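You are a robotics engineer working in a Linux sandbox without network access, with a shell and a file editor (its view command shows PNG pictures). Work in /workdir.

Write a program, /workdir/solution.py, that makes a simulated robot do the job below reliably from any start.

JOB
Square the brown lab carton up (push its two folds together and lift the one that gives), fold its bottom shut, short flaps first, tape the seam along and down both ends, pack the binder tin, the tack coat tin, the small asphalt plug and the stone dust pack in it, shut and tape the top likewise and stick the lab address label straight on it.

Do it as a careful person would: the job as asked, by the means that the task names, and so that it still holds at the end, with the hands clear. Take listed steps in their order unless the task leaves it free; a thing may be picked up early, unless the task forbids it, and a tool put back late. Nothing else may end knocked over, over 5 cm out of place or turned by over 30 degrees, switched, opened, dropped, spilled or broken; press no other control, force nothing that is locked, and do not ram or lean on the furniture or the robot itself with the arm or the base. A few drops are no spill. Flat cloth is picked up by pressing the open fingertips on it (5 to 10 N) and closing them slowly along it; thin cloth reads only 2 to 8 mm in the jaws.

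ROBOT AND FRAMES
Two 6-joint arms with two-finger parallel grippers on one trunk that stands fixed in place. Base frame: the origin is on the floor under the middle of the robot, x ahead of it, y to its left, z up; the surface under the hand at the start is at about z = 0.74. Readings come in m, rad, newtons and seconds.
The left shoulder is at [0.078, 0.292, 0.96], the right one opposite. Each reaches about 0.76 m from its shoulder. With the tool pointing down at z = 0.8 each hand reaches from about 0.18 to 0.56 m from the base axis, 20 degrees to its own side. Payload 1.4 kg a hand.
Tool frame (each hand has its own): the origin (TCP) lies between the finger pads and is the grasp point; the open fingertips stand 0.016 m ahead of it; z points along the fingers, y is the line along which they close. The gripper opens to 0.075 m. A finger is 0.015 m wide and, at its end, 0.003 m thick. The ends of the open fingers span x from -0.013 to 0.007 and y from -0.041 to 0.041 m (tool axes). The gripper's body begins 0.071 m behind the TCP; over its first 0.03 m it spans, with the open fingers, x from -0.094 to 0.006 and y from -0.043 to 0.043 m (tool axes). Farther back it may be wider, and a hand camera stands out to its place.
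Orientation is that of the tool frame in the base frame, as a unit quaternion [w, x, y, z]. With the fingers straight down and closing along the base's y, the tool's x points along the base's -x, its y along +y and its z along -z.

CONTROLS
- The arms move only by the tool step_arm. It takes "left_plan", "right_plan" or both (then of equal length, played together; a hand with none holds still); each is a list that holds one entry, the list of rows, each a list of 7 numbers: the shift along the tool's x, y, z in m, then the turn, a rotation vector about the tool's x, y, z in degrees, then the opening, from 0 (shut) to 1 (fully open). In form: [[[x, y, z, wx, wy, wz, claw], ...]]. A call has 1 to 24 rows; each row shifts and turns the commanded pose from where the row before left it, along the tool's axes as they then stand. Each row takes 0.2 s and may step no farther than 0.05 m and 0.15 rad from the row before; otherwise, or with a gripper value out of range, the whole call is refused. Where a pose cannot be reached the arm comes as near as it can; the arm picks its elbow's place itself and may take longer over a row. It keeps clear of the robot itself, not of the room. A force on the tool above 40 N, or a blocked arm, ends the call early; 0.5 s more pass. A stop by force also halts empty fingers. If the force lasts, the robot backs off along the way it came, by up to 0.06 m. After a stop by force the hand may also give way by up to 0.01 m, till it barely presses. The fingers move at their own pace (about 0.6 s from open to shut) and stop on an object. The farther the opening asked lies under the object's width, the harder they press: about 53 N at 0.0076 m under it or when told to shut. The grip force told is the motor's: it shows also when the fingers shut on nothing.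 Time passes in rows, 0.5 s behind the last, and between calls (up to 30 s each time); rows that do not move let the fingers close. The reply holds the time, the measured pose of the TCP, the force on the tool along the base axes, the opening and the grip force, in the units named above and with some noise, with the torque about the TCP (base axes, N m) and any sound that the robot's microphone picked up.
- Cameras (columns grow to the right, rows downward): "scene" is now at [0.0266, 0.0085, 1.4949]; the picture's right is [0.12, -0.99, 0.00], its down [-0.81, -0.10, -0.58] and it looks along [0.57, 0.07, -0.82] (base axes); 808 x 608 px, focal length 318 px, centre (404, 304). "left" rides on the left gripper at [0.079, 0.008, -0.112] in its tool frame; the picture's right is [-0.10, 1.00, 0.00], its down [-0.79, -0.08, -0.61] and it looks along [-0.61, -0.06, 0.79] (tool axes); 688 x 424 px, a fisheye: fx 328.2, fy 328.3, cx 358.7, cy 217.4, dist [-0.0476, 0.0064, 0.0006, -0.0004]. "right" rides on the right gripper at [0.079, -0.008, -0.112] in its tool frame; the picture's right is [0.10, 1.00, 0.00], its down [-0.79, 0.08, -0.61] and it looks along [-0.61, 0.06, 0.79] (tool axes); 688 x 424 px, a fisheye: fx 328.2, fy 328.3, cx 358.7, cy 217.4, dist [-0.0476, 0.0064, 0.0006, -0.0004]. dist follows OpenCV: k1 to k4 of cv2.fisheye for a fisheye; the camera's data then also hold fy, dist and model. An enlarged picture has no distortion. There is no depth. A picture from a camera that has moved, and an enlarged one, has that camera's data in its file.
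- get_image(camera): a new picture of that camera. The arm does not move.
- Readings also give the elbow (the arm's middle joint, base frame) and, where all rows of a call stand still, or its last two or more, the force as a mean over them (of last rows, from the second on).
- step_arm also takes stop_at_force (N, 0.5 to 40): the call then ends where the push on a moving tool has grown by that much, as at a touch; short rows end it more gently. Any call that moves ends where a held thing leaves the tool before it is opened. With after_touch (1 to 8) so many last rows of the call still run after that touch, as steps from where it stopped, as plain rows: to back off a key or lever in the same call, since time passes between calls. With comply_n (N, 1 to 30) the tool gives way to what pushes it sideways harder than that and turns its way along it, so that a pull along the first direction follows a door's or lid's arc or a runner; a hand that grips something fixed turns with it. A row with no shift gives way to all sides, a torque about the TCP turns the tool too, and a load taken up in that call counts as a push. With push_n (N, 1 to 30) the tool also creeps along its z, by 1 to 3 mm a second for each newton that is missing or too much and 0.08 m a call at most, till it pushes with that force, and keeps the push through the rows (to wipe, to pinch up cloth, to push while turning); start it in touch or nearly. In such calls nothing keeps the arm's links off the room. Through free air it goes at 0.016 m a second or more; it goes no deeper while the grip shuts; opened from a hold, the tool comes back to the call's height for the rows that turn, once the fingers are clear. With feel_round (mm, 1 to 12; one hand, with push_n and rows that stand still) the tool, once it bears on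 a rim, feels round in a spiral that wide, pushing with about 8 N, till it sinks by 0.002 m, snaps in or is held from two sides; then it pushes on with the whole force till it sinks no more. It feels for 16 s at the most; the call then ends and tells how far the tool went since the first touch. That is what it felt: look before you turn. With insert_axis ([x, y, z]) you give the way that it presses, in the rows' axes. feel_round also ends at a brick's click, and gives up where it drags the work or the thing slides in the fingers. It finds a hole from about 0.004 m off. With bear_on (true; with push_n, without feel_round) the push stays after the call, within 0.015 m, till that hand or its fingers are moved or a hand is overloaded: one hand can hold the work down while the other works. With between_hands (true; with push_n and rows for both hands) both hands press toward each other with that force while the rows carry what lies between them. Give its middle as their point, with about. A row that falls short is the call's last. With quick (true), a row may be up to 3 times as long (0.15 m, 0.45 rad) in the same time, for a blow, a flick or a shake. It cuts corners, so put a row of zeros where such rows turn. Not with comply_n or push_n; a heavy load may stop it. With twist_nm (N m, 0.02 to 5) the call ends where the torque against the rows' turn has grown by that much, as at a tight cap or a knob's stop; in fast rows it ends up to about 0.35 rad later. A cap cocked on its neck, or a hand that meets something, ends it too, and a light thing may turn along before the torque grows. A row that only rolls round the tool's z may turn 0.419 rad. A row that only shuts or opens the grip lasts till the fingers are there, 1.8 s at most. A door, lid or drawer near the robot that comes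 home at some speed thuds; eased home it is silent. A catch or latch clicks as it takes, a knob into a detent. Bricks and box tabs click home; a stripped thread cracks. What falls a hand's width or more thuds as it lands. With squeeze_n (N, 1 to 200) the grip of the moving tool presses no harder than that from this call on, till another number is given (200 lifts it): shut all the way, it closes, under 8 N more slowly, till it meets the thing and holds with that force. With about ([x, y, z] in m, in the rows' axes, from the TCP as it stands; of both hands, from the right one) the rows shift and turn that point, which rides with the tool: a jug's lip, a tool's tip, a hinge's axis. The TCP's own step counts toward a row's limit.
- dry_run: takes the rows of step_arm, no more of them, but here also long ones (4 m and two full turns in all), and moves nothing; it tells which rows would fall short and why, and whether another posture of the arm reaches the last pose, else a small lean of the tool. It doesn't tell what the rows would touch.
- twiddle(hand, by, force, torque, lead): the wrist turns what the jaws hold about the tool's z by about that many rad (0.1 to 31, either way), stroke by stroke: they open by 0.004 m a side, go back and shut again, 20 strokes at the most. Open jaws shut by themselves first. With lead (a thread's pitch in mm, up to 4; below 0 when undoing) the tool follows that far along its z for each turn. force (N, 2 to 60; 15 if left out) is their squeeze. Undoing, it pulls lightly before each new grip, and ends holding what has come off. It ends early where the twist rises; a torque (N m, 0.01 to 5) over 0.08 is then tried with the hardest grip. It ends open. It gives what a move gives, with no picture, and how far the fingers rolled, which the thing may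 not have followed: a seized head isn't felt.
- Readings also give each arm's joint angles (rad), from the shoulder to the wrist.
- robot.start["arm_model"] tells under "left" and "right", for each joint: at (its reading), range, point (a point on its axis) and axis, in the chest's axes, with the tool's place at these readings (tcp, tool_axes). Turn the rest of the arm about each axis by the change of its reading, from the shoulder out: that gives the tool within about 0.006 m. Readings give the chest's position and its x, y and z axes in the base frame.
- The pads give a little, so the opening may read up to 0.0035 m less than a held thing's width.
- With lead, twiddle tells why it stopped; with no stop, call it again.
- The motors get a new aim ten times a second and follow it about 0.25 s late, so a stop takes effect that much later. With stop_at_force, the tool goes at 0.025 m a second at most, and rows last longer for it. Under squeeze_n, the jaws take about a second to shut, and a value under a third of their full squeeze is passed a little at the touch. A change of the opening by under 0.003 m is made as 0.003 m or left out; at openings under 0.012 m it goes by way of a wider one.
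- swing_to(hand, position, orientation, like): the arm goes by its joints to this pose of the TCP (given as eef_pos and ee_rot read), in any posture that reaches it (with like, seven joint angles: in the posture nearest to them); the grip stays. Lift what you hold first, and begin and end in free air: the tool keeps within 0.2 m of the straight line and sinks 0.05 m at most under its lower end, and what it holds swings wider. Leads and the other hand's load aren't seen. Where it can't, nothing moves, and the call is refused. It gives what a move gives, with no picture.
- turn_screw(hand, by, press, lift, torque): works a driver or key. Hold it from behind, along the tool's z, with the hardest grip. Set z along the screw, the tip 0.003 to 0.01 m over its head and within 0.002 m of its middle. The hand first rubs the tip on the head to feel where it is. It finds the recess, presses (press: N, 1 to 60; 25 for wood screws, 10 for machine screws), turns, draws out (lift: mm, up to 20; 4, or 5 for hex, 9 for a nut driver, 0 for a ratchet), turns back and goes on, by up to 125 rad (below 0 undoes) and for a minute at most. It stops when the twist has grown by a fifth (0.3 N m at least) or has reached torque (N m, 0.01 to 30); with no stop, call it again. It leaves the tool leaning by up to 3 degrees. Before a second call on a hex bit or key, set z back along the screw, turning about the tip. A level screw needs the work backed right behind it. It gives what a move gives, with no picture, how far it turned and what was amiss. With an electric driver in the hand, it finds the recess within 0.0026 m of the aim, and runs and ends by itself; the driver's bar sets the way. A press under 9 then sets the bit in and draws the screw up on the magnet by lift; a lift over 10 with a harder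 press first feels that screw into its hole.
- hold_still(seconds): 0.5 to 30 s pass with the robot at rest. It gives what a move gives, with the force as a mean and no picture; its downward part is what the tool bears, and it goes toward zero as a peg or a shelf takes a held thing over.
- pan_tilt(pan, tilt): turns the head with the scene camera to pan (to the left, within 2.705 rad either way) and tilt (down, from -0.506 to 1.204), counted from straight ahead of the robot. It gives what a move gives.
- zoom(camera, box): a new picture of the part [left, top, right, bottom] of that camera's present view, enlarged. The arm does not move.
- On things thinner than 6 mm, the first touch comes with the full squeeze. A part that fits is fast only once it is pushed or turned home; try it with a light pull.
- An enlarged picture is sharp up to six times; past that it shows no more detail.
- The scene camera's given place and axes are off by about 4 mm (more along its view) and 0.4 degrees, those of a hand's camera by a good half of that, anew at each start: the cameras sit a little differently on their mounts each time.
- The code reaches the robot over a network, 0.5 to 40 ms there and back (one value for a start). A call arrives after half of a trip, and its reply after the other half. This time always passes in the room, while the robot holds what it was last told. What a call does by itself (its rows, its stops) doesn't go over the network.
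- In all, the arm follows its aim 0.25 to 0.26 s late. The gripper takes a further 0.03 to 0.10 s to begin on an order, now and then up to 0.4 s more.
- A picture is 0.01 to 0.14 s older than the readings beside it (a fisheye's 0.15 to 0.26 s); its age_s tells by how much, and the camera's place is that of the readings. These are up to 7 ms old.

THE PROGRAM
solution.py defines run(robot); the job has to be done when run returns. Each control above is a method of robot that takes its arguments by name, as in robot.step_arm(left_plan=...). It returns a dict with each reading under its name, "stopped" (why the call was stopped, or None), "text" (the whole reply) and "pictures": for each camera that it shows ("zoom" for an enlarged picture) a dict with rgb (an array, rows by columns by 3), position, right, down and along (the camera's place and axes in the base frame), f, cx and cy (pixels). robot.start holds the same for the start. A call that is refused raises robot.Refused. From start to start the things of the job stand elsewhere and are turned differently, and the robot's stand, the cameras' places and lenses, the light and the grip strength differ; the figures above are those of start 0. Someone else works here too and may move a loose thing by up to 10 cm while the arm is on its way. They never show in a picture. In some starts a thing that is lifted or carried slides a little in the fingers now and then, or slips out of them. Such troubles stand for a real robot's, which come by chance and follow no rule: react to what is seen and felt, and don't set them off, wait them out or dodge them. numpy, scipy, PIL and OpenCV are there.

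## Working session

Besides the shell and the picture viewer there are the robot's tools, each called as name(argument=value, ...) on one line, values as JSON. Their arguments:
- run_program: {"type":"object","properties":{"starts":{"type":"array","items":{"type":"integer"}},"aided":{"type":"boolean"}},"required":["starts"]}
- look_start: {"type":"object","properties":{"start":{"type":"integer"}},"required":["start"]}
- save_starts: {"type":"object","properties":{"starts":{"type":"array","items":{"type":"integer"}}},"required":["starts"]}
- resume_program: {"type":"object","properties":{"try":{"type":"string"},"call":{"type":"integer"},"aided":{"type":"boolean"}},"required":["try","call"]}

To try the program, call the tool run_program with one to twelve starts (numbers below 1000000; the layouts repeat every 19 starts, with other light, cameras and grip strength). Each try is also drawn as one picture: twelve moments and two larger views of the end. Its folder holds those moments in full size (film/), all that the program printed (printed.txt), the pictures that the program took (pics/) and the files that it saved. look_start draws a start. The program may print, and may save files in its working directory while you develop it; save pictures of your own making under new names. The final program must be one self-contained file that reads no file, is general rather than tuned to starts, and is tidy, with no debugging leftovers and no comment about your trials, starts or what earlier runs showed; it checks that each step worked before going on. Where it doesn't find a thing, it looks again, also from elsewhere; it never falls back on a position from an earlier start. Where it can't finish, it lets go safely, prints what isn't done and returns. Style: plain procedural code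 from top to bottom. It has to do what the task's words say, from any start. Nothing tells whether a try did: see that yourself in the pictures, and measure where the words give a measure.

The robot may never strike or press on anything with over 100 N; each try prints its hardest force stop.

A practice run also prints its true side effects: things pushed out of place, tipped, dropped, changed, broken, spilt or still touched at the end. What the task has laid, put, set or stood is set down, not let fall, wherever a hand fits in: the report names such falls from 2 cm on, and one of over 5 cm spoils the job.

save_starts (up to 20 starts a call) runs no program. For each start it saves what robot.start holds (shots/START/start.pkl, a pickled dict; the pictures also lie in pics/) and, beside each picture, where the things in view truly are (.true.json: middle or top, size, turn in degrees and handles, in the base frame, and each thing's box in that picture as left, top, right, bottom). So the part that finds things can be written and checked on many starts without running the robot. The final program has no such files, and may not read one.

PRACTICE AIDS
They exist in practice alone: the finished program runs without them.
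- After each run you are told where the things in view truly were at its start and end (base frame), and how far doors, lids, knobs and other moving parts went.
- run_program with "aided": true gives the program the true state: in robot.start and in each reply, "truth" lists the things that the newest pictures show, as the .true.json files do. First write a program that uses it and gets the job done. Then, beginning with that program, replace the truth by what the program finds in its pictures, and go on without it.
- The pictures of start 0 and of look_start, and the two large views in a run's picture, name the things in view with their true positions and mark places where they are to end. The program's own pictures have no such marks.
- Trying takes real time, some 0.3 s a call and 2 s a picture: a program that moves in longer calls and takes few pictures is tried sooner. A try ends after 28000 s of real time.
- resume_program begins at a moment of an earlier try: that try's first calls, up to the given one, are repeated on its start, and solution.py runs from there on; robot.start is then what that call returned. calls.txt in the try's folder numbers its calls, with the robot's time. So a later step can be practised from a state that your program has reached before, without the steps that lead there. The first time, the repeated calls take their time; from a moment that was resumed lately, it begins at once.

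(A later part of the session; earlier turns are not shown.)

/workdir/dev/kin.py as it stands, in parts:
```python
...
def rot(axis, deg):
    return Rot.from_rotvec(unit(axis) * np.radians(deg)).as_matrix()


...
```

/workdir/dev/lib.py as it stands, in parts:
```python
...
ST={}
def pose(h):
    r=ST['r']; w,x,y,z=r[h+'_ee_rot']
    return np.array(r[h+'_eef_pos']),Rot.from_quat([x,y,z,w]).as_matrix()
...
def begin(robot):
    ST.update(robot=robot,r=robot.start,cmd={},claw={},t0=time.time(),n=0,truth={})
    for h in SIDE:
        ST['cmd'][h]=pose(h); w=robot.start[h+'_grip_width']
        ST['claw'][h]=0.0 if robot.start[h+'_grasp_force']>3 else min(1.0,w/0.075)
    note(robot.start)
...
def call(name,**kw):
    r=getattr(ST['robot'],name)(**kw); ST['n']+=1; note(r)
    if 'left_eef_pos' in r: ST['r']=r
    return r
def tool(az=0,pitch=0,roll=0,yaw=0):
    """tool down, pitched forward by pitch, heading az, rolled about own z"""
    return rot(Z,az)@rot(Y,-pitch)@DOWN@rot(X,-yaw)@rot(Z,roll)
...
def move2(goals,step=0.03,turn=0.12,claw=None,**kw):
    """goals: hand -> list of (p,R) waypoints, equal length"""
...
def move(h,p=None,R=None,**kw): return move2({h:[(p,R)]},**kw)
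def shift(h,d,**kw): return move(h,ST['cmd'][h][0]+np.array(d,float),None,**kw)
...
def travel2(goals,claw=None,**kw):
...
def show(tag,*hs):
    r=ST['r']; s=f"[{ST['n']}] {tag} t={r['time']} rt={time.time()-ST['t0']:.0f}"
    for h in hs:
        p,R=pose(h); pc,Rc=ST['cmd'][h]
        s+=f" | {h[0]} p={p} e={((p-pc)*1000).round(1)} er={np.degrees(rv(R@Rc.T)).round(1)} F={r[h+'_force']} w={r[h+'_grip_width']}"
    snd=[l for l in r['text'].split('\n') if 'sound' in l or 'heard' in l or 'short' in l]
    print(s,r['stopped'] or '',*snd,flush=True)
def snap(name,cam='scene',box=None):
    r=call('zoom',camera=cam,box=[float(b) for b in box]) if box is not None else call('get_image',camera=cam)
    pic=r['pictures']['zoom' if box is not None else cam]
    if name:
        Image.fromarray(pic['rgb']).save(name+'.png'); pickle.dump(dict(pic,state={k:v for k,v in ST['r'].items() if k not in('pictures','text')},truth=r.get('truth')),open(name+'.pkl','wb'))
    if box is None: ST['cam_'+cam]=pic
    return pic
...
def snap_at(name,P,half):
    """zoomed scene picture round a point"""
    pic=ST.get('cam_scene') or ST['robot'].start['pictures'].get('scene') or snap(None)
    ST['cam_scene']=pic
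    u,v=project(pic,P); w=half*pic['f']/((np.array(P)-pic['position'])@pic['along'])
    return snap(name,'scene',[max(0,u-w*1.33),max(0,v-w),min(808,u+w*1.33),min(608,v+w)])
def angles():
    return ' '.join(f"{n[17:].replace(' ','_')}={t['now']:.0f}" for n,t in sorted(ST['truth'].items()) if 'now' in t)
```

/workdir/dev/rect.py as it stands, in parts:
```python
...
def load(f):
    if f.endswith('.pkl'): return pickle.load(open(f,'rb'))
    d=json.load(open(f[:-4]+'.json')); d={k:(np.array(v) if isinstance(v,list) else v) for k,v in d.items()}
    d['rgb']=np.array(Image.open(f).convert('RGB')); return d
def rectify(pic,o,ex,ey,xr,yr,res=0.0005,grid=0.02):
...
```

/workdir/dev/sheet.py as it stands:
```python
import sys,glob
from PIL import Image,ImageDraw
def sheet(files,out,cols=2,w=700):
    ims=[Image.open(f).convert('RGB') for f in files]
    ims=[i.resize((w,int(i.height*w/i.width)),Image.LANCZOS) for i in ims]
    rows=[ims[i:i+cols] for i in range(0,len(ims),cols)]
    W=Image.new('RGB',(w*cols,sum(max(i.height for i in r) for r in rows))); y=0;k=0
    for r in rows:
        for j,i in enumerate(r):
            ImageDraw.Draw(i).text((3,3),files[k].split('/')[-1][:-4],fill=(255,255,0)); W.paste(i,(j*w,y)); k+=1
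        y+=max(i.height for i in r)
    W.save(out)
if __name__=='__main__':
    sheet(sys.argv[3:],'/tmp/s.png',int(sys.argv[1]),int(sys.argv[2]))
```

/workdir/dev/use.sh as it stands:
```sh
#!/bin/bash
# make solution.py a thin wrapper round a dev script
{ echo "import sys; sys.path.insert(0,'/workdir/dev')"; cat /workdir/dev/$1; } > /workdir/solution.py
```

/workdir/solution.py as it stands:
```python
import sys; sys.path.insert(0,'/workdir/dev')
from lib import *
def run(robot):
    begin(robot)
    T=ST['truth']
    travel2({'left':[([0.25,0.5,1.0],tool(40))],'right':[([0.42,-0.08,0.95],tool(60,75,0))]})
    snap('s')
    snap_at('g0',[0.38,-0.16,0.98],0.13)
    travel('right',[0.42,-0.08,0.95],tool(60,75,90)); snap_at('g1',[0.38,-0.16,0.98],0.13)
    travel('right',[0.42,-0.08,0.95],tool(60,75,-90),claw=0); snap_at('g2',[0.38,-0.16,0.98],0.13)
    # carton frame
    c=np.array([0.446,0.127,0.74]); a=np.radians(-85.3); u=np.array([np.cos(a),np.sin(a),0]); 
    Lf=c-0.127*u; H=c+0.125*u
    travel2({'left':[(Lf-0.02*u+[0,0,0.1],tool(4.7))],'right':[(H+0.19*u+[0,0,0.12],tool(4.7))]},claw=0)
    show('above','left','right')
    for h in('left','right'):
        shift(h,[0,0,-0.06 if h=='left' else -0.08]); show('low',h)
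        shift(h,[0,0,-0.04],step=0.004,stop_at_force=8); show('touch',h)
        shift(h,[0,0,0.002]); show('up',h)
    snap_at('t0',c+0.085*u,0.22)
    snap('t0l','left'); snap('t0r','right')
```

```bash
cd /workdir/dev; python3 - <<'EOF'
from rect import *
d='/workdir/runs/005_start0/'
out=[]
for n,ex,ey,off in(('g0',2,1,0),('g1',2,0,0),('g2',2,0,0)):
    pic=load(d+n+'.pkl'); ST['r']=pic['state']; p,R=pose('right')
    sg=np.sign(np.cross(R[:,ex],R[:,ey])@(pic['position']-p))
    print(n,sg,(pic['position']-p)@R)
    out.append(rectify(pic,p,R[:,ex],R[:,ey],(-0.26,0.06),(-0.12,0.12),0.0005))
t=np.array(Image.open(d+'t0.png').resize((640,480)))
Image.fromarray(np.vstack([np.hstack([o[:480,:640] for o in out[:2]]),np.hstack([out[2][:480,:640],t])])).save('/tmp/s.png')
EOF
```

```text
g0 1.0 [-0.4943  0.3877 -0.2582]
g1 1.0 [ 0.3818  0.4958 -0.2594]
g2 -1.0 [-0.3902 -0.4933 -0.2568]
```

View /tmp/s.png

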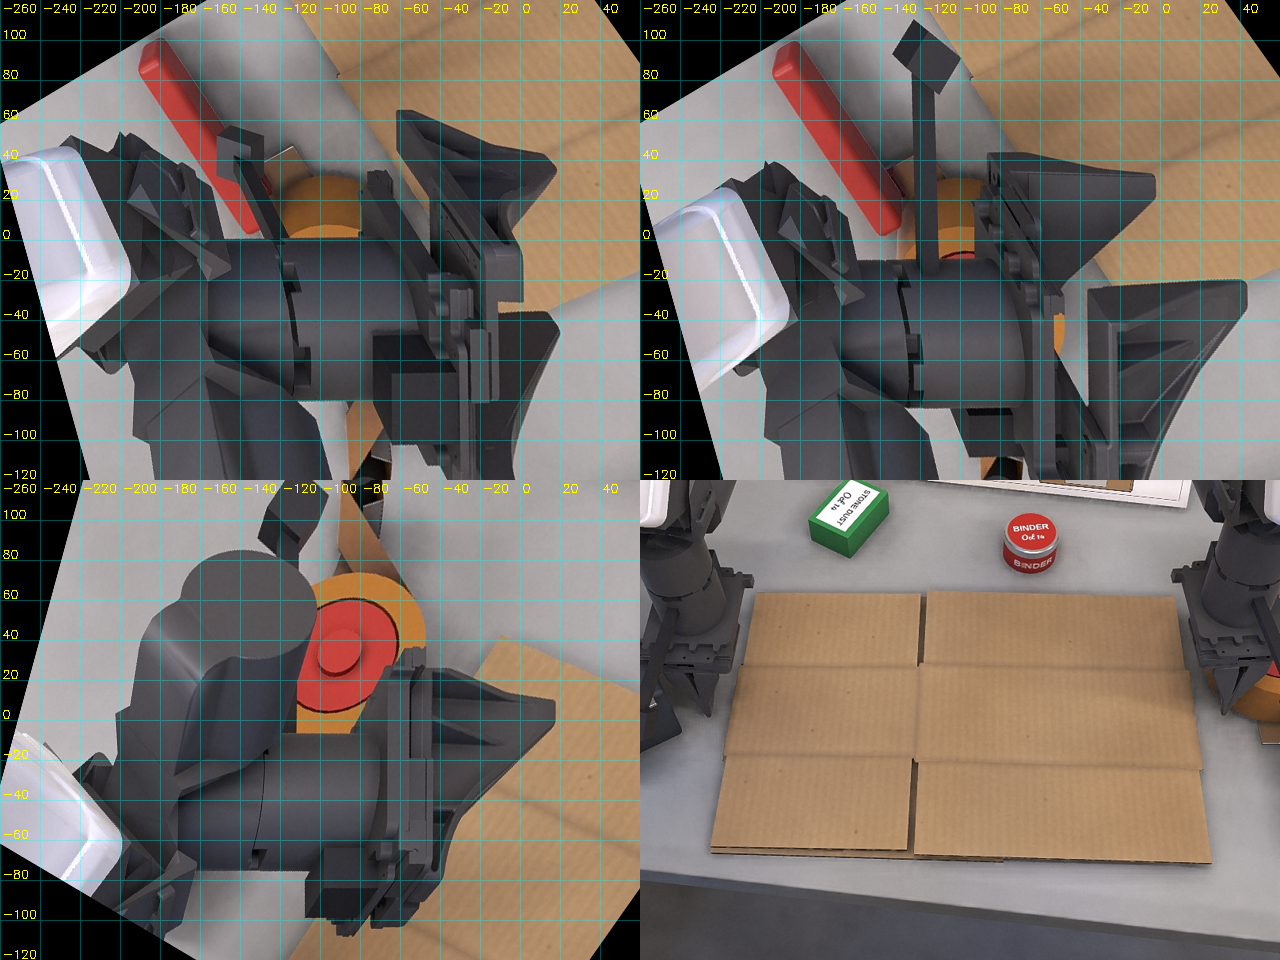

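```bash
cd /workdir/dev; cat > e4.py <<'EOF'
from lib import *
def tipto(h,tip,R): return (np.array(tip)-0.016*R[:,2],R)
def run(robot):
    begin(robot)
    c=np.array([0.41,0.085,0.74]); u=np.array([0,-1.,0])
    Lf=c-0.127*u; H=c+0.125*u+[0,0,0.003]
    RL=rot(X,-15)@tool(0,10); RR=rot(X,15)@tool(0,10)
    print(RL[:,2],RR[:,2])
    travel2({'left':[tipto('left',Lf-0.015*u+[0,0,0.1],RL)],'right':[tipto('right',H+0.19*u+[0,0,0.1],RR)]},claw=0)
    move2({'left':[tipto('left',Lf-0.015*u+[0,0,0.0],RL)],'right':[tipto('right',H+0.19*u+[0,0,-0.003],RR)]},step=0.015)
    show('down','left','right'); snap_at('a0',c+0.085*u,0.2)
    move2({'left':[tipto('left',Lf+0.0*u+[0,0,0.001],RL)],'right':[tipto('right',H+0.168*u+[0,0,0.0],RR)]},step=0.005)
    show('in','left','right'); snap_at('a1',c+0.085*u,0.2); print(angles())
    for k,a in enumerate([8,15,30,45,60]):
        a=np.radians(a)
        move('right',*tipto('right',H+(0.17*np.cos(a)-0.002)*u+[0,0,0.17*np.sin(a)-0.012],RR),step=0.008)
        show('arc','left','right'); snap_at(f'b{k}',c+0.085*u,0.2); print(angles(),ST['truth']['brown lab carton inside']['top'])
    shift('right',[0,-0.05,0.01],step=0.005); snap_at('c0',c+0.085*u,0.2); print(angles())
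    shift('right',[0,-0.03,0.05],step=0.005); snap_at('c1',c+0.085*u,0.2); print(angles())
    call('hold_still',seconds=10);snap(None); print(angles())
EOF
./use.sh e4.py
```

```text
(no output)
```

run_program(starts=[1], aided=true)

```text
start 1: the program ran to its end; ended at 32 s after 21 calls; force stops 0; side effects: lc label feed is still touched; picture: runs/006_start1/film.png
truly, at the start (base frame, m): binder tin middle [0.616, 0.18, 0.758], turned -126.0 degrees; brown lab carton inside top [0.365, 0.085, 0.828], turned -90.0 degrees; tack coat tin middle [0.627, -0.47, 0.758], turned 18.0 degrees; small asphalt plug middle [0.698, -0.364, 0.759], turned 2.0 degrees; stone dust pack middle [0.683, 0.318, 0.757], turned -74.0 degrees; lab address label middle [0.405, 0.33, 0.815], turned -90.0 degrees; label feeder middle [0.431, 0.33, 0.777], turned -90.0 degrees; brown lab carton left wall middle [0.41, 0.125, 0.749], turned to 2.0 degrees (shut 90.0, open 0.0); brown lab carton left bottom flap middle [0.32, 0.125, 0.749], turned to 0.0 degrees (shut 90.0, open 0.0); brown lab carton front bottom flap middle [0.316, 0.085, 0.742], turned to 0.0 degrees (shut 90.0, open 0.0); brown lab carton left top flap middle [0.5, 0.125, 0.749], turned to 0.0 degrees (shut 90.0, open 0.0); red tape gun middle [0.416, -0.321, 0.769], turned 10.0 degrees; brown lab carton front top flap middle [0.504, 0.085, 0.742], turned to 0.0 degrees (shut 90.0, open 0.0); brown lab carton back wall middle [0.41, -0.085, 0.752], turned to 178.0 degrees (shut 90.0, open 0.0); brown lab carton back bottom flap middle [0.316, -0.085, 0.752], turned to 0.0 degrees (shut 90.0, open 0.0); brown lab carton right bottom flap middle [0.32, -0.125, 0.745], turned to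 -0.0 degrees (shut 90.0, open 0.0)
truly, at the end (base frame, m): brown lab carton middle [0.41, 0.089, 0.742], turned -90.0 degrees; binder tin middle [0.616, 0.18, 0.758], turned -126.0 degrees; brown lab carton inside top [0.366, 0.089, 0.828], turned -90.0 degrees; tack coat tin middle [0.627, -0.47, 0.758], turned 18.0 degrees; small asphalt plug middle [0.698, -0.364, 0.759], turned 2.0 degrees; stone dust pack middle [0.683, 0.318, 0.757], turned -74.0 degrees; lab address label middle [0.405, 0.33, 0.815], turned -90.0 degrees; brown lab carton left wall middle [0.41, 0.129, 0.749], turned to 2.0 degrees (shut 90.0, open 0.0); label feeder middle [0.431, 0.33, 0.777], turned -90.0 degrees; brown lab carton left bottom flap middle [0.321, 0.129, 0.749], turned to 0.0 degrees (shut 90.0, open 0.0); brown lab carton left top flap middle [0.5, 0.128, 0.749], turned to 0.0 degrees (shut 90.0, open 0.0); brown lab carton front bottom flap middle [0.316, 0.089, 0.742], turned to 0.0 degrees (shut 90.0, open 0.0); brown lab carton front top flap middle [0.504, 0.088, 0.742], turned to 0.0 degrees (shut 90.0, open 0.0); red tape gun middle [0.416, -0.322, 0.769], turned 9.0 degrees; brown lab carton right wall middle [0.409, -0.121, 0.745], turned to 2.0 degrees (shut 90.0, open 0.0); brown lab carton back wall middle [0.409, -0.081, 0.752], turned to 178.0 degrees (shut 90.0, open 0.0)
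truly, parts that move: brown lab carton left wall turns from 90 (shut) to 0 (open) degrees: 2 at the start, 2 to 2 on the way, 2 at the end; brown lab carton left bottom flap turns from 90 (shut) to 0 (open) degrees: 0 at the start, 0 to 0 on the way, 0 at the end; brown lab carton front bottom flap turns from 90 (shut) to 0 (open) degrees: 0 at the start, 0 to 0 on the way, 0 at the end; brown lab carton left top flap turns from 90 (shut) to 0 (open) degrees: 0 at the start, 0 to 0 on the way, 0 at the end; brown lab carton front top flap turns from 90 (shut) to 0 (open) degrees: 0 at the start, 0 to 0 on the way, 0 at the end; brown lab carton back wall turns from 90 (shut) to 0 (open) degrees: 178 at the start, 178 to 178 on the way, 178 at the end; brown lab carton back bottom flap turns from 90 (shut) to 0 (open) degrees: 0 at the start, 0 to 0 on the way, 0 at the end; brown lab carton right bottom flap turns from 90 (shut) to 0 (open) degrees: -0 at the start, -0 to -0 on the way, -0 at the end
 t=7.2 rt=8 | l p=[0.4098 0.2183 0.7587] e=[2.6 2.2 2.5] er=[ 0.4 -0.5  0.1] F=[0.6, 0.2, 1.7] w=0.0 | r p=[ 0.4041 -0.2114  0.766 ] e=[-3.1 -1.  -3.9] er=[-0.2  0.4 -0.2] F=[-0.3, -0.2, -1.8] w=0.0 
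back_bottom_flap=0 back_wall=178 front_bottom_flap=0 front_top_flap=0 left_bottom_flap=0 left_top_flap=0 left_wall=2 right_bottom_flap=-0 right_top_flap=-0 right_wall=2 [0.366, 0.089, 0.828]
[8] arc t=8.7 rt=10 | l p=[0.4098 0.2183 0.7587] e=[2.6 2.2 2.5] er=[ 0.4 -0.5  0.1] F=[0.4, 0.3, 2.6] w=0.0 | r p=[ 0.4052 -0.2067  0.7863] e=[-2.  -0.4 -3.9] er=[-0.1  0.4 -0.1] F=[-0.4, -0.5, -1.6] w=0.0 
back_bottom_flap=0 back_wall=178 front_bottom_flap=0 front_top_flap=0 left_bottom_flap=0 left_top_flap=0 left_wall=2 right_bottom_flap=-0 right_top_flap=-0 right_wall=2 [0.366, 0.089, 0.828]
[10] arc t=10.7 rt=13 | l p=[0.4098 0.2183 0.7587] e=[2.6 2.2 2.5] er=[ 0.4 -0.5  0.1] F=[0.6, 1.1, 1.7] w=0.0 | r p=[ 0.4058 -0.1896  0.8284] e=[-1.4 -0.3 -2.8] er=[ 0.1  0.5 -0.1] F=[-0.7, -0.6, -1.0] w=0.0 
back_bottom_flap=0 back_wall=178 front_bottom_flap=0 front_top_flap=0 left_bottom_flap=0 left_top_flap=0 left_wall=2 right_bottom_flap=-0 right_top_flap=-0 right_wall=2 [0.366, 0.089, 0.828]
[12] arc t=12.8 rt=16 | l p=[0.4098 0.2183 0.7587] e=[2.6 2.2 2.5] er=[ 0.4 -0.5  0.1] F=[-0.4, 1.5, 1.0] w=0.0 | r p=[ 0.4058 -0.1627  0.8637] e=[-1.4 -0.4 -2.7] er=[ 0.1  0.3 -0.1] F=[5.7, -0.3, -0.7] w=0.0 
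back_bottom_flap=0 back_wall=178 front_bottom_flap=0 front_top_flap=0 left_bottom_flap=0 left_top_flap=0 left_wall=2 right_bottom_flap=-0 right_top_flap=-0 right_wall=2 [0.366, 0.089, 0.828]
[14] arc t=14.8 rt=19 | l p=[0.4098 0.2183 0.7587] e=[2.6 2.2 2.5] er=[ 0.4 -0.5  0.1] F=[0.1, 0.6, 1.8] w=0.0 | r p=[ 0.4071 -0.1274  0.8917] e=[-0.1 -0.3 -1.7] er=[ 0.1  0.3 -0. ] F=[-0.6, -0.8, -1.7] w=0.0 
back_bottom_flap=0 back_wall=178 front_bottom_flap=0 front_top_flap=0 left_bottom_flap=0 left_top_flap=0 left_wall=2 right_bottom_flap=-0 right_top_flap=-0 right_wall=2 [0.366, 0.089, 0.828]
back_bottom_flap=0 back_wall=178 front_bottom_flap=0 front_top_flap=0 left_bottom_flap=0 left_top_flap=0 left_wall=2 right_bottom_flap=-0 right_top_flap=-0 right_wall=2
back_bottom_flap=0 back_wall=178 front_bottom_flap=0 front_top_flap=0 left_bottom_flap=0 left_top_flap=0 left_wall=2 right_bottom_flap=-0 right_top_flap=-0 right_wall=2
back_bottom_flap=0 back_wall=178 front_bottom_flap=0 front_top_flap=0 left_bottom_flap=0 left_top_flap=0 left_wall=2 right_bottom_flap=-0 right_top_flap=-0 right_wall=2
```

```bash
cd /workdir/runs/006_start1; head -8 printed.txt | cut -c1-250; python3 ../../dev/sheet.py 2 700 a0.png a1.png b0.png b1.png
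```

```text
[ 0.1736 -0.2549 -0.9513] [ 0.1736  0.2549 -0.9513]
[2] down t=4.1 rt=3 | l p=[0.412  0.228  0.7635] e=[ 4.8 -3.1  8.3] er=[-0.6 -1.  -0.1] F=[1.0, 0.9, 3.9] w=0.0 | r p=[ 0.4102 -0.2329  0.7613] e=[3.  1.2 6.1] er=[ 0.5 -0.7 -0.1] F=[-1.9, -0.1, 4.1] w=0.0 
[4] in t=6.0 rt=6 | l p=[0.4098 0.2182 0.7587] e=[2.6 2.1 2.5] er=[ 0.4 -0.5  0.1] F=[0.0, -0.4, 2.5] w=0.0 | r p=[ 0.4059 -0.2137  0.7583] e=[-1.3 -1.6  0.1] er=[-0.2  0.2 -0.2] F=[2.9, -1.4, -0.3] w=0.0 
back_bottom_flap=0 back_wall=178 front_bottom_flap=0 front_top_flap=0 left_bottom_flap=0 left_top_flap=0 left_wall=2 right_bottom_flap=-0 right_top_flap=-0 right_wall=2
[6] arc t=7.2 rt=8 | l p=[0.4098 0.2183 0.7587] e=[2.6 2.2 2.5] er=[ 0.4 -0.5  0.1] F=[0.6, 0.2, 1.7] w=0.0 | r p=[ 0.4041 -0.2114  0.766 ] e=[-3.1 -1.  -3.9] er=[-0.2  0.4 -0.2] F=[-0.3, -0.2, -1.8] w=0.0 
back_bottom_flap=0 back_wall=178 front_bottom_flap=0 front_top_flap=0 left_bottom_flap=0 left_top_flap=0 left_wall=2 right_bottom_flap=-0 right_top_flap=-0 right_wall=2 [0.366, 0.089, 0.828]
[8] arc t=8.7 rt=10 | l p=[0.4098 0.2183 0.7587] e=[2.6 2.2 2.5] er=[ 0.4 -0.5  0.1] F=[0.4, 0.3, 2.6] w=0.0 | r p=[ 0.4052 -0.2067  0.7863] e=[-2.  -0.4 -3.9] er=[-0.1  0.4 -0.1] F=[-0.4, -0.5, -1.6] w=0.0 
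back_bottom_flap=0 back_wall=178 front_bottom_flap=0 front_top_flap=0 left_bottom_flap=0 left_top_flap=0 left_wall=2 right_bottom_flap=-0 right_top_flap=-0 right_wall=2 [0.366, 0.089, 0.828]
```

View /tmp/s.png

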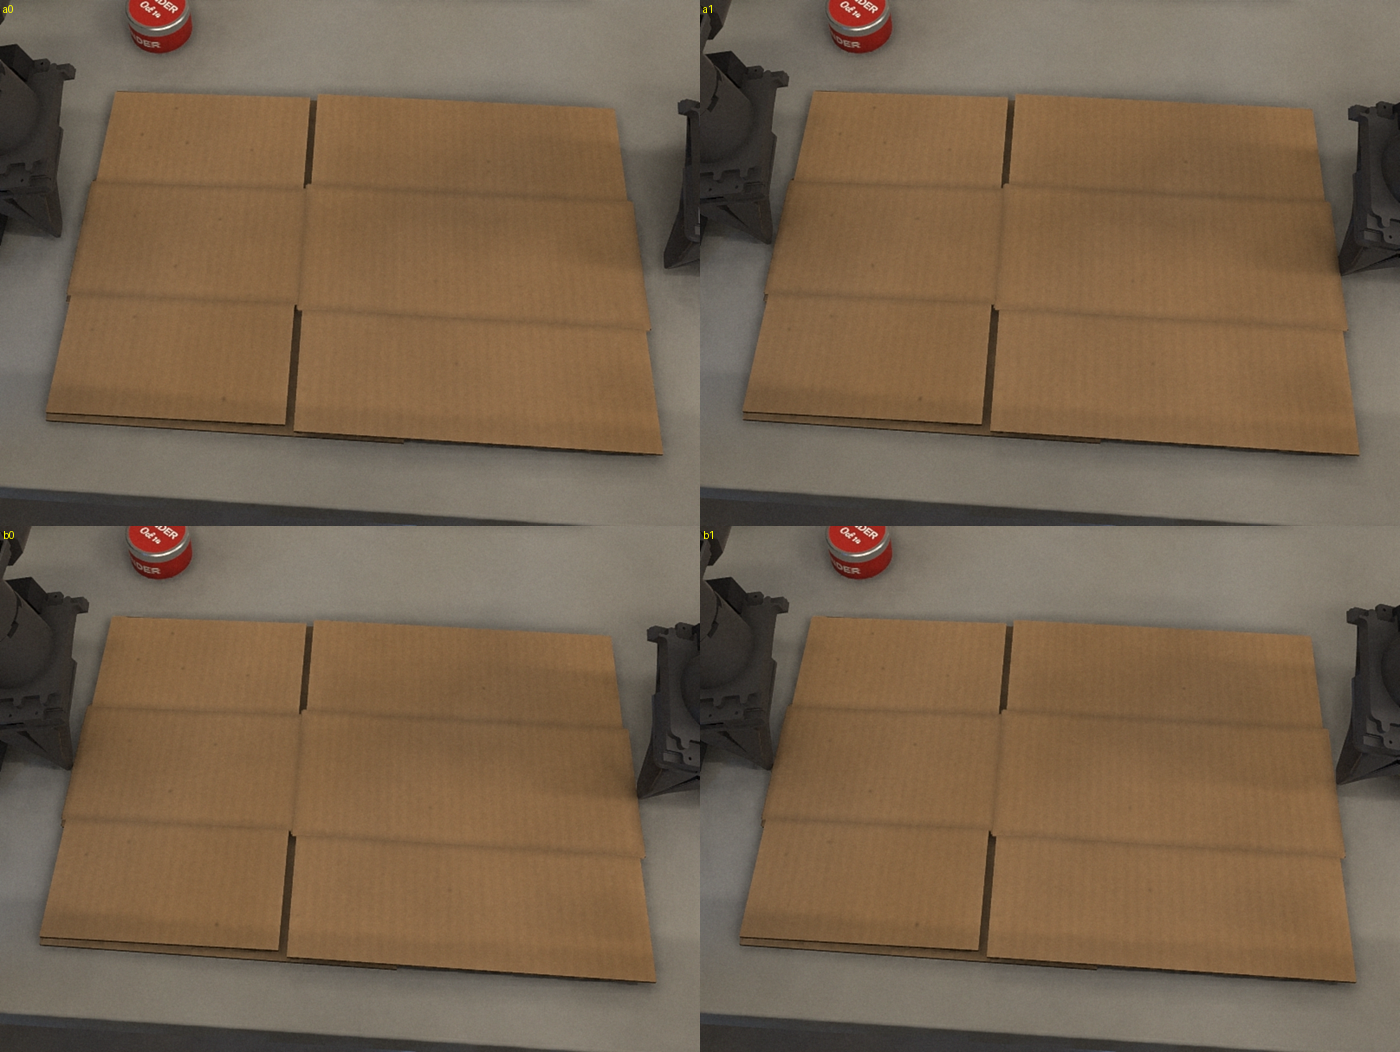

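```bash
cd /workdir/dev; cat >> lib.py <<'EOF'
def tipto(tip,R): return (np.array(tip,float)-0.016*R[:,2],R)
def short():
    T=ST['truth']; s=''
    for n in('right wall','left wall','back wall','left bottom flap','right bottom flap','front bottom flap','back bottom flap','left top flap','right top flap','front top flap','back top flap'):
        t=T.get('brown lab carton '+n)
        if t: s+=' %s=%.0f'%(''.join(w[0] for w in n.split()),t['now'])
    t=T.get('brown lab carton inside',{})
    return s+f" in={t.get('top')} {t.get('yaw')}"
EOF
cat > e4.py <<'EOF'
from lib import *
def run(robot):
    begin(robot)
    t=ST['truth']['brown lab carton inside']; yaw=t['yaw']; a=np.radians(yaw); u=np.array([np.cos(a),np.sin(a),0]); v=np.cross(Z,u)
    c=np.array([*t['top'][:2],0.74])+0.0445*v
    Lf=c-0.127*u; H=c+0.125*u+[0,0,0.003]
    RL=lambda l: rot(v,-l)@tool(yaw+90,0); RR=lambda l: rot(v,l)@tool(yaw+90,0)
    travel2({'left':[tipto(Lf-0.012*u+[0,0,0.1],RL(0))],'right':[tipto(H+0.185*u+[0,0,0.1],RR(0))]},claw=0)
    move2({'left':[tipto(Lf-0.012*u+[0,0,-0.003],RL(0))],'right':[tipto(H+0.185*u+[0,0,-0.005],RR(0))]},step=0.015)
    show('down','left','right')
    move2({'left':[tipto(Lf+0.008*u+[0,0,0.0],RL(0))],'right':[tipto(H+0.165*u+[0,0,0.0],RR(0))]},step=0.005)
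    show('in','left','right'); snap_at('a1',c+0.085*u,0.25)
    for k,a in enumerate([6,12,25,45,60,75,90]):
        b=np.radians(a); s=0.085*(1-np.cos(b))*u
        move2({'left':[tipto(Lf+0.008*u+s+[0,0,0.001],RL(max(0,a-48)))],'right':[tipto(H+s+(0.17*np.cos(b)-0.005)*u+[0,0,0.17*np.sin(b)-0.003-0.02*a/90],RR(a/3))]},step=0.006)
        show('arc%d'%a,'left','right'); snap_at(f'b{k}',c+0.085*u,0.25); print(short())
    shift('right',0.05*u,step=0.005); snap_at('c0',c+0.085*u,0.25); print(short())
    shift('right',0.05*u,step=0.005); snap_at('c1',c+0.085*u,0.25); print(short())
    call('hold_still',seconds=10);snap(None); print(short())
EOF
./use.sh e4.py
```

```text
(no output)
```

run_program(starts=[12], aided=true)

```text
start 12: the program ran to its end; ended at 34 s after 24 calls; force stops 1, the hardest at 40 N; side effects: none; picture: runs/007_start12/film.png
truly, at the start (base frame, m): binder tin middle [0.532, 0.199, 0.758], turned -29.0 degrees; brown lab carton inside top [0.237, 0.151, 0.828], turned -84.0 degrees; tack coat tin middle [0.542, -0.246, 0.758], turned -83.0 degrees; small asphalt plug middle [0.532, 0.101, 0.759], turned -101.0 degrees; stone dust pack middle [0.634, 0.309, 0.757], turned -11.0 degrees; lab address label middle [0.377, 0.385, 0.815], turned -95.0 degrees; brown lab carton back wall middle [0.3, -0.013, 0.752], turned to 178.0 degrees (shut 90.0, open 0.0); brown lab carton back bottom flap middle [0.206, -0.023, 0.752], turned to 0.0 degrees (shut 90.0, open 0.0); brown lab carton left wall middle [0.277, 0.195, 0.749], turned to 2.0 degrees (shut 90.0, open 0.0); brown lab carton back top flap middle [0.393, -0.004, 0.752], turned to 0.0 degrees (shut 90.0, open 0.0); brown lab carton left top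 flap middle [0.367, 0.205, 0.749], turned to 0.0 degrees (shut 90.0, open 0.0); label feeder middle [0.403, 0.383, 0.777], turned -95.0 degrees; brown lab carton front top flap middle [0.375, 0.165, 0.742], turned to 0.0 degrees (shut 90.0, open 0.0); brown lab carton left bottom flap middle [0.188, 0.186, 0.749], turned to 0.0 degrees (shut 90.0, open 0.0); brown lab carton front bottom flap middle [0.188, 0.146, 0.742], turned to 0.0 degrees (shut 90.0, open 0.0); red tape gun middle [0.314, -0.261, 0.769], turned 8.0 degrees
truly, at the end (base frame, m): brown lab carton middle [0.286, 0.064, 0.742], turned -84.0 degrees; binder tin middle [0.532, 0.199, 0.758], turned -29.0 degrees; brown lab carton inside top [0.242, 0.06, 0.828], turned -84.0 degrees; tack coat tin middle [0.542, -0.246, 0.758], turned -83.0 degrees; small asphalt plug middle [0.532, 0.101, 0.759], turned -101.0 degrees; stone dust pack middle [0.634, 0.309, 0.757], turned -11.0 degrees; lab address label middle [0.377, 0.385, 0.815], turned -95.0 degrees; brown lab carton left wall middle [0.282, 0.104, 0.749], turned to 2.0 degrees (shut 90.0, open 0.0); brown lab carton left top flap middle [0.371, 0.114, 0.748], turned to 0.2 degrees (shut 90.0, open 0.0); brown lab carton left bottom flap middle [0.192, 0.095, 0.749], turned to -0.5 degrees (shut 90.0, open 0.0); brown lab carton back wall middle [0.304, -0.105, 0.752], turned to 178.0 degrees (shut 90.0, open 0.0); brown lab carton front top flap middle [0.379, 0.074, 0.742], turned to -0.0 degrees (shut 90.0, open 0.0); brown lab carton front bottom flap middle [0.193, 0.054, 0.742], turned to 0.8 degrees (shut 90.0, open 0.0); brown lab carton back top flap middle [0.398, -0.094, 0.751], turned to 0.5 degrees (shut 90.0, open 0.0); red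 tape gun middle [0.318, -0.293, 0.769], turned 6.0 degrees; brown lab carton back bottom flap middle [0.211, -0.115, 0.751], turned to 0.1 degrees (shut 90.0, open 0.0)
truly, parts that move: brown lab carton back wall turns from 90 (shut) to 0 (open) degrees: 178 at the start, 178 to 178 on the way, 178 at the end; brown lab carton back bottom flap turns from 90 (shut) to 0 (open) degrees: 0 at the start, 0 to 0.1 on the way, 0.1 at the end; brown lab carton left wall turns from 90 (shut) to 0 (open) degrees: 2 at the start, 2 to 2 on the way, 2 at the end; brown lab carton back top flap turns from 90 (shut) to 0 (open) degrees: 0 at the start, 0 to 0.5 on the way, 0.5 at the end; brown lab carton left top flap turns from 90 (shut) to 0 (open) degrees: 0 at the start, 0 to 0.2 on the way, 0.2 at the end; brown lab carton front top flap turns from 90 (shut) to 0 (open) degrees: 0 at the start, 0 to 0 on the way, -0 at the end; brown lab carton left bottom flap turns from 90 (shut) to 0 (open) degrees: 0 at the start, -0.5 to 0 on the way, -0.5 at the end; brown lab carton front bottom flap turns from 90 (shut) to 0 (open) degrees: 0 at the start, 0 to 0.9 on the way, 0.8 at the end
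 -7.2 -0.2] er=[-0.8  0.1 -0.2] F=[-0.5, -4.2, 0.6] w=0.0 
[5] arc6 t=6.3 rt=5 | l p=[0.2671 0.2785 0.7561] e=[-1.8  5.  -0.9] er=[ 1.1  0.2 -0.3] F=[-0.9, 1.7, -2.0] w=0.0 | r p=[ 0.3093 -0.1401  0.769 ] e=[-2.3 -7.2 -3.4] er=[-2.1  0.2  0.2] F=[1.5, 0.0, -2.2] w=0.0 
 lw=2 bw=178 lbf=0 fbf=0 bbf=0 ltf=0 ftf=0 btf=0 in=[0.235, 0.149, 0.831] -84.0
[7] arc12 t=7.7 rt=7 | l p=[0.2665 0.277  0.7564] e=[-2.5  4.8 -0.6] er=[ 1.1  0.3 -0.3] F=[-0.9, 2.3, 0.2] w=0.0 | r p=[ 0.3089 -0.1409  0.7861] e=[-2.6 -8.9 -2.5] er=[-2.4  0.3  0.2] F=[4.6, 2.0, -2.2] w=0.0 
 lw=2 bw=178 lbf=0 fbf=0 bbf=0 ltf=0 ftf=0 btf=0 in=[0.234, 0.152, 0.836] -84.0
[9] arc25 t=9.7 rt=10 | l p=[0.2658 0.2742 0.7564] e=[-3.8  8.1 -0.6] er=[ 1.9  0.6 -0.4] F=[-1.5, 3.8, 0.3] w=0.0 | r p=[ 0.3085 -0.14    0.8174] e=[ -2.5 -12.9  -4.7] er=[-3.5  0.2 -0.1] F=[-0.5, -2.5, -1.1] w=0.0 
 lw=2 bw=178 lbf=0 fbf=0 bbf=0 ltf=0 ftf=0 btf=0 in=[0.233, 0.156, 0.845] -84.0
[11] arc45 t=12.1 rt=13 | l p=[0.2696 0.2545 0.7571] e=[-1.8  5.3  0.1] er=[ 1.4  0.3 -0.3] F=[-2.0, 2.2, 1.3] w=0.0 | r p=[ 0.3081 -0.1144  0.8616] e=[-1.3 -2.3 -4.1] er=[-0.6  0.3  0.2] F=[0.3, -0.9, -1.0] w=0.0 
 lw=2 bw=178 lbf=-0 fbf=1 bbf=0 ltf=0 ftf=-0 btf=0 in=[0.237, 0.125, 0.828] -85.0
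[13] arc60 t=13.9 rt=15 | l p=[0.2738 0.2363 0.7563] e=[ 0.9  1.3 -0.4] er=[ 0.6 -0.1  0.4] F=[2.1, -0.3, -0.2] w=0.0 | r p=[ 0.3076 -0.0969  0.8859] e=[-0.1 -1.  -3. ] er=[-0.6  0.3 -0. ] F=[4.5, 0.9, -1.1] w=0.0 
 lw=2 bw=178 lbf=-0 fbf=1 bbf=0 ltf=0 ftf=-0 btf=0 in=[0.24, 0.103, 0.828] -85.0
[15] arc75 t=15.5 rt=17 | l p=[0.2753 0.224  0.7545] e=[ 0.7  5.4 -0.8] er=[ 2.1 -0.1  0.1] F=[0.1, 0.4, 1.7] w=0.0 | r p=[ 0.3051 -0.0791  0.9   ] e=[-0.6 -2.3 -2. ] er=[-0.4  0.3 -0.2] F=[2.6, 1.5, -0.9] w=0.0 
 lw=2 bw=178 lbf=-0 fbf=1 bbf=0 ltf=0 ftf=-0 btf=0 in=[0.239, 0.087, 0.828] -84.0
[17] arc90 t=17.3 rt=20 | l p=[0.28   0.2085 0.7553] e=[0. 0. 0.] er=[0. 0. 0.] F=[0.2, -0.5, 1.8] w=0.0 | r p=[ 0.3042 -0.0587  0.9044] e=[0. 0. 0.] er=[0. 0. 0.] F=[-0.3, 0.8, -0.6] w=0.0 stopped in row 4 (left hand): the force on the tool passed its limit at 40 N (the readings are from after the stop); the commanded pose is now the measured one
 lw=2 bw=178 lbf=-0 fbf=1 bbf=0 ltf=0 ftf=-0 btf=0 in=[0.242, 0.06, 0.828] -84.0
 lw=2 bw=178 lbf=-0 fbf=1 bbf=0 ltf=0 ftf=-0 btf=0 in=[0.242, 0.06, 0.828] -84.0
 lw=2 bw=178 lbf=-0 fbf=1 bbf=0 ltf=0 ftf=-0 btf=0 in=[0.242, 0.06, 0.828] -84.0
 lw=2 bw=178 lbf=-0 fbf=1 bbf=0 ltf=0 ftf=-0 btf=0 in=[0.242, 0.06, 0.828] -84.0
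```

```bash
cd /workdir/runs/007_start12; head -2 printed.txt | cut -c1-250; python3 ../../dev/sheet.py 2 600 a1.png b1.png b2.png b3.png
```

```text
[2] down t=3.5 rt=2 | l p=[0.2684 0.2932 0.7551] e=[ 1.7 -0.7  2.1] er=[ 0.  -0.2 -0. ] F=[-0.3, 0.2, 4.2] w=0.0 | r p=[ 0.3146 -0.152   0.756 ] e=[0.9 0.7 2. ] er=[ 0.1 -0.2 -0.2] F=[-0.6, 0.2, 2.2] w=0.0 
[3] in t=5.0 rt=3 | l p=[0.2681 0.2789 0.7558] e=[-0.7  4.9 -0.2] er=[ 1.   0.1 -0.2] F=[-0.8, 3.1, -0.7] w=0.0 | r p=[ 0.3105 -0.14    0.7588] e=[-1.1 -7.2 -0.2] er=[-0.8  0.1 -0.2] F=[-0.5, -4.2, 0.6] w=0.0 
```

View /tmp/s.png

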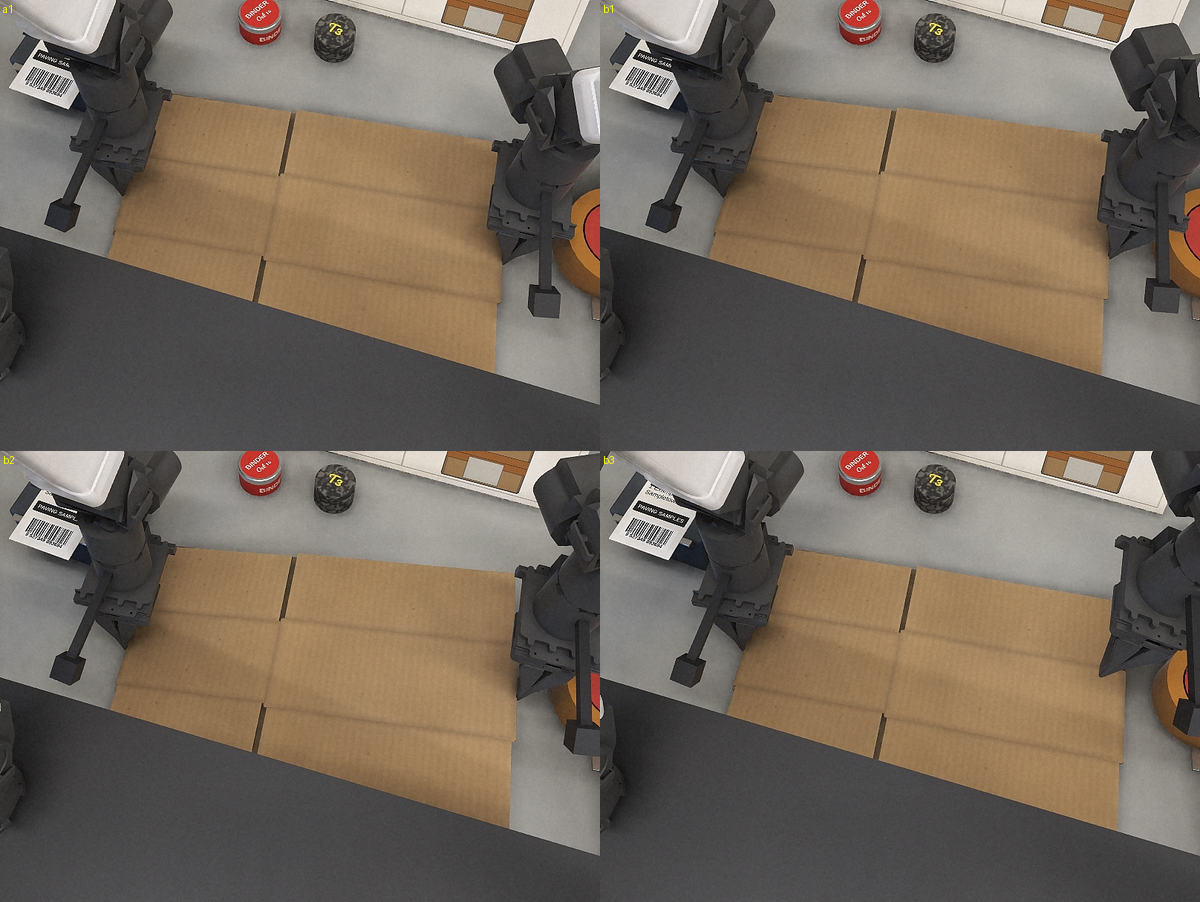

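```bash
cd /workdir/dev; cat > e4.py <<'EOF'
from lib import *
def run(robot):
    begin(robot)
    t=ST['truth']['brown lab carton inside']; yaw=t['yaw']; a=np.radians(yaw); u=np.array([np.cos(a),np.sin(a),0]); v=np.cross(Z,u)
    c=np.array([*t['top'][:2],0.74])+0.0445*v
    Lf=c-0.127*u; H=c+0.125*u+[0,0,0.003]
    RL=lambda l: rot(v,-l)@tool(yaw+90,0); RR=lambda l: rot(v,l)@tool(yaw+90,0)
    travel2({'left':[tipto(Lf-0.012*u+[0,0,0.1],RL(10))],'right':[tipto(H+0.18*u+[0,0,0.1],RR(10))]},claw=0)
    move2({'left':[tipto(Lf-0.012*u+[0,0,-0.003],RL(10))],'right':[tipto(H+0.18*u+[0,0,-0.005],RR(10))]},step=0.015)
    move2({'left':[tipto(Lf+0.008*u+[0,0,0.0],RL(12))],'right':[tipto(H+0.165*u+[0,0,0.0],RR(12))]},step=0.005)
    show('in','left','right')
    for k,o in enumerate([0.012,0.018,0.024,0.030,0.036,0.044]):
        move2({'left':[tipto(Lf+o*u+[0,0,-0.001],RL(12+o*300))],'right':[tipto(H+(0.173-o)*u+[0,0,0.006+o*0.3],RR(12+o*300))]},step=0.004)
        show('o%d'%(o*1000),'left','right'); snap_at(f'b{k}',c+0.085*u,0.25); print(short())
        if ST['truth']['brown lab carton left wall']['now']>8: break
EOF
./use.sh e4.py
```

```text
(no output)
```

run_program(starts=[12], aided=true)

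```text
start 12: the program ran to its end; ended at 12 s after 15 calls; force stops 1, the hardest at 42 N; side effects: lc label feed is still touched; picture: runs/008_start12/film.png
truly, at the start (base frame, m): binder tin middle [0.532, 0.199, 0.758], turned -29.0 degrees; brown lab carton inside top [0.237, 0.151, 0.828], turned -84.0 degrees; tack coat tin middle [0.542, -0.246, 0.758], turned -83.0 degrees; small asphalt plug middle [0.532, 0.101, 0.759], turned -101.0 degrees; stone dust pack middle [0.634, 0.309, 0.757], turned -11.0 degrees; lab address label middle [0.377, 0.385, 0.815], turned -95.0 degrees; brown lab carton back wall middle [0.3, -0.013, 0.752], turned to 178.0 degrees (shut 90.0, open 0.0); brown lab carton back bottom flap middle [0.206, -0.023, 0.752], turned to 0.0 degrees (shut 90.0, open 0.0); brown lab carton left wall middle [0.277, 0.195, 0.749], turned to 2.0 degrees (shut 90.0, open 0.0); brown lab carton back top flap middle [0.393, -0.004, 0.752], turned to 0.0 degrees (shut 90.0, open 0.0); brown lab carton left top flap middle [0.367, 0.205, 0.749], turned to 0.0 degrees (shut 90.0, open 0.0); label feeder middle [0.403, 0.383, 0.777], turned -95.0 degrees; brown lab carton front top flap middle [0.375, 0.165, 0.742], turned to 0.0 degrees (shut 90.0, open 0.0); brown lab carton left bottom flap middle [0.188, 0.186, 0.749], turned to 0.0 degrees (shut 90.0, open 0.0); brown lab carton front bottom flap middle [0.188, 0.146, 0.742], turned to 0.0 degrees (shut 90.0, open 0.0); red tape gun middle [0.314, -0.261, 0.769], turned 8.0 degrees
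truly, at the end (base frame, m): brown lab carton middle [0.281, 0.164, 0.742], turned -84.0 degrees; binder tin middle [0.532, 0.199, 0.758], turned -29.0 degrees; brown lab carton inside top [0.237, 0.16, 0.828], turned -84.0 degrees; tack coat tin middle [0.542, -0.246, 0.758], turned -83.0 degrees; small asphalt plug middle [0.532, 0.101, 0.759], turned -101.0 degrees; stone dust pack middle [0.634, 0.309, 0.757], turned -11.0 degrees; lab address label middle [0.377, 0.385, 0.815], turned -95.0 degrees; brown lab carton right wall middle [0.302, -0.045, 0.745], turned to 2.0 degrees (shut 90.0, open 0.0); brown lab carton left wall middle [0.278, 0.204, 0.749], turned to 2.0 degrees (shut 90.0, open 0.0); brown lab carton back wall middle [0.298, -0.005, 0.752], turned to 178.0 degrees (shut 90.0, open 0.0); brown lab carton right bottom flap middle [0.212, -0.054, 0.745], turned to -0.0 degrees (shut 90.0, open 0.0); brown lab carton left top flap middle [0.367, 0.213, 0.749], turned to 0.0 degrees (shut 90.0, open 0.0); brown lab carton left bottom flap middle [0.188, 0.195, 0.749], turned to 0.0 degrees (shut 90.0, open 0.0); brown lab carton back bottom flap middle [0.204, -0.014, 0.752], turned to 0.0 degrees (shut 90.0, open 0.0); brown lab carton back top flap middle [0.391, 0.004, 0.752], turned to 0.0 degrees (shut 90.0, open 0.0); red tape gun middle [0.314, -0.261, 0.769], turned 8.0 degrees
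truly, parts that move: brown lab carton back wall turns from 90 (shut) to 0 (open) degrees: 178 at the start, 178 to 178 on the way, 178 at the end; brown lab carton back bottom flap turns from 90 (shut) to 0 (open) degrees: 0 at the start, 0 to 0 on the way, 0 at the end; brown lab carton left wall turns from 90 (shut) to 0 (open) degrees: 2 at the start, 2 to 2 on the way, 2 at the end; brown lab carton back top flap turns from 90 (shut) to 0 (open) degrees: 0 at the start, 0 to 0 on the way, 0 at the end; brown lab carton left top flap turns from 90 (shut) to 0 (open) degrees: 0 at the start, 0 to 0 on the way, 0 at the end; brown lab carton front top flap turns from 90 (shut) to 0 (open) degrees: 0 at the start, 0 to 0 on the way, 0 at the end; brown lab carton left bottom flap turns from 90 (shut) to 0 (open) degrees: 0 at the start, 0 to 0 on the way, 0 at the end; brown lab carton front bottom flap turns from 90 (shut) to 0 (open) degrees: 0 at the start, 0 to 0 on the way, 0 at the end
[3] in t=4.8 rt=5 | l p=[0.2707 0.2917 0.7686] e=[ 2.2 14.4 12.9] er=[3.4 0.1 2.4] F=[-6.7, 6.8, 19.7] w=0.0 | r p=[ 0.3119 -0.1387  0.7583] e=[-0.  -2.6 -0.4] er=[-0.5 -0.1  0.1] F=[-0.2, -2.1, 0.2] w=0.0 
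[4] o12 t=6.0 rt=7 | l p=[0.2707 0.2902 0.7695] e=[ 1.9 15.9 15.1] er=[4.4 0.2 2.1] F=[-8.6, 3.5, 23.5] w=0.0 | r p=[ 0.3109 -0.1346  0.766 ] e=[-0.7 -1.5 -2. ] er=[-1.   0.1 -0.1] F=[-2.9, 0.0, 0.1] w=0.0 
 lw=2 bw=178 lbf=0 fbf=0 bbf=0 ltf=0 ftf=0 btf=0 in=[0.237, 0.158, 0.828] -84.0
[6] o18 t=7.2 rt=10 | l p=[0.2711 0.289  0.7694] e=[ 1.7 20.2 15.1] er=[5.5 0.  2.3] F=[-10.7, 6.6, 26.8] w=0.0 | r p=[ 0.3096 -0.1295  0.7679] e=[-1.4 -1.9 -1.8] er=[-0.8  0.4  0.1] F=[-1.5, -0.4, -0.5] w=0.0 
 lw=2 bw=178 lbf=0 fbf=0 bbf=0 ltf=0 ftf=0 btf=0 in=[0.237, 0.16, 0.828] -84.0
[8] o24 t=8.3 rt=13 | l p=[0.2703 0.2872 0.7686] e=[ 0.4 23.9 14.5] er=[6.5 0.8 2.7] F=[-12.8, 7.2, 27.0] w=0.0 | r p=[ 0.3091 -0.1233  0.7702] e=[-1.3 -1.2 -1.1] er=[-0.5  0.4  0.1] F=[-0.9, -1.0, -3.0] w=0.0 
 lw=2 bw=178 lbf=0 fbf=0 bbf=0 ltf=0 ftf=0 btf=0 in=[0.237, 0.16, 0.828] -84.0
[10] o30 t=9.5 rt=15 | l p=[0.2701 0.2858 0.7684] e=[-0.4 28.  14.5] er=[7.6 1.1 3.1] F=[-11.3, 10.2, 28.4] w=0.0 | r p=[ 0.3094 -0.1172  0.7723] e=[-0.5 -0.6 -0.6] er=[-0.4  0.2  0.1] F=[6.5, 2.0, -3.1] w=0.0 
 lw=2 bw=178 lbf=0 fbf=0 bbf=0 ltf=0 ftf=0 btf=0 in=[0.237, 0.16, 0.828] -84.0
[12] o36 t=10.7 rt=17 | l p=[0.2706 0.2842 0.7688] e=[-0.5 31.9 15.1] er=[8.8 1.4 3.7] F=[-12.1, 10.7, 31.1] w=0.0 | r p=[ 0.3088 -0.1122  0.7735] e=[-0.5 -1.1 -1. ] er=[-0.6  0.1  0.1] F=[1.6, -0.4, -0.6] w=0.0 
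 lw=2 bw=178 lbf=0 fbf=0 bbf=0 ltf=0 ftf=0 btf=0 in=[0.237, 0.16, 0.828] -84.0
[14] o44 t=12.0 rt=19 | l p=[0.2707 0.2853 0.773 ] e=[0. 0. 0.] er=[0. 0. 0.] F=[-1.7, -1.7, 6.9] w=0.0 | r p=[ 0.3082 -0.1085  0.7745] e=[0. 0. 0.] er=[0. 0. 0.] F=[-0.6, 0.7, -0.4] w=0.0 stopped in row 2 (left hand): the force on the tool passed its limit at 42 N (the readings are from after the stop); the commanded pose is now the measured one
 lw=2 bw=178 lbf=0 fbf=0 bbf=0 ltf=0 ftf=0 btf=0 in=[0.237, 0.16, 0.828] -84.0
```

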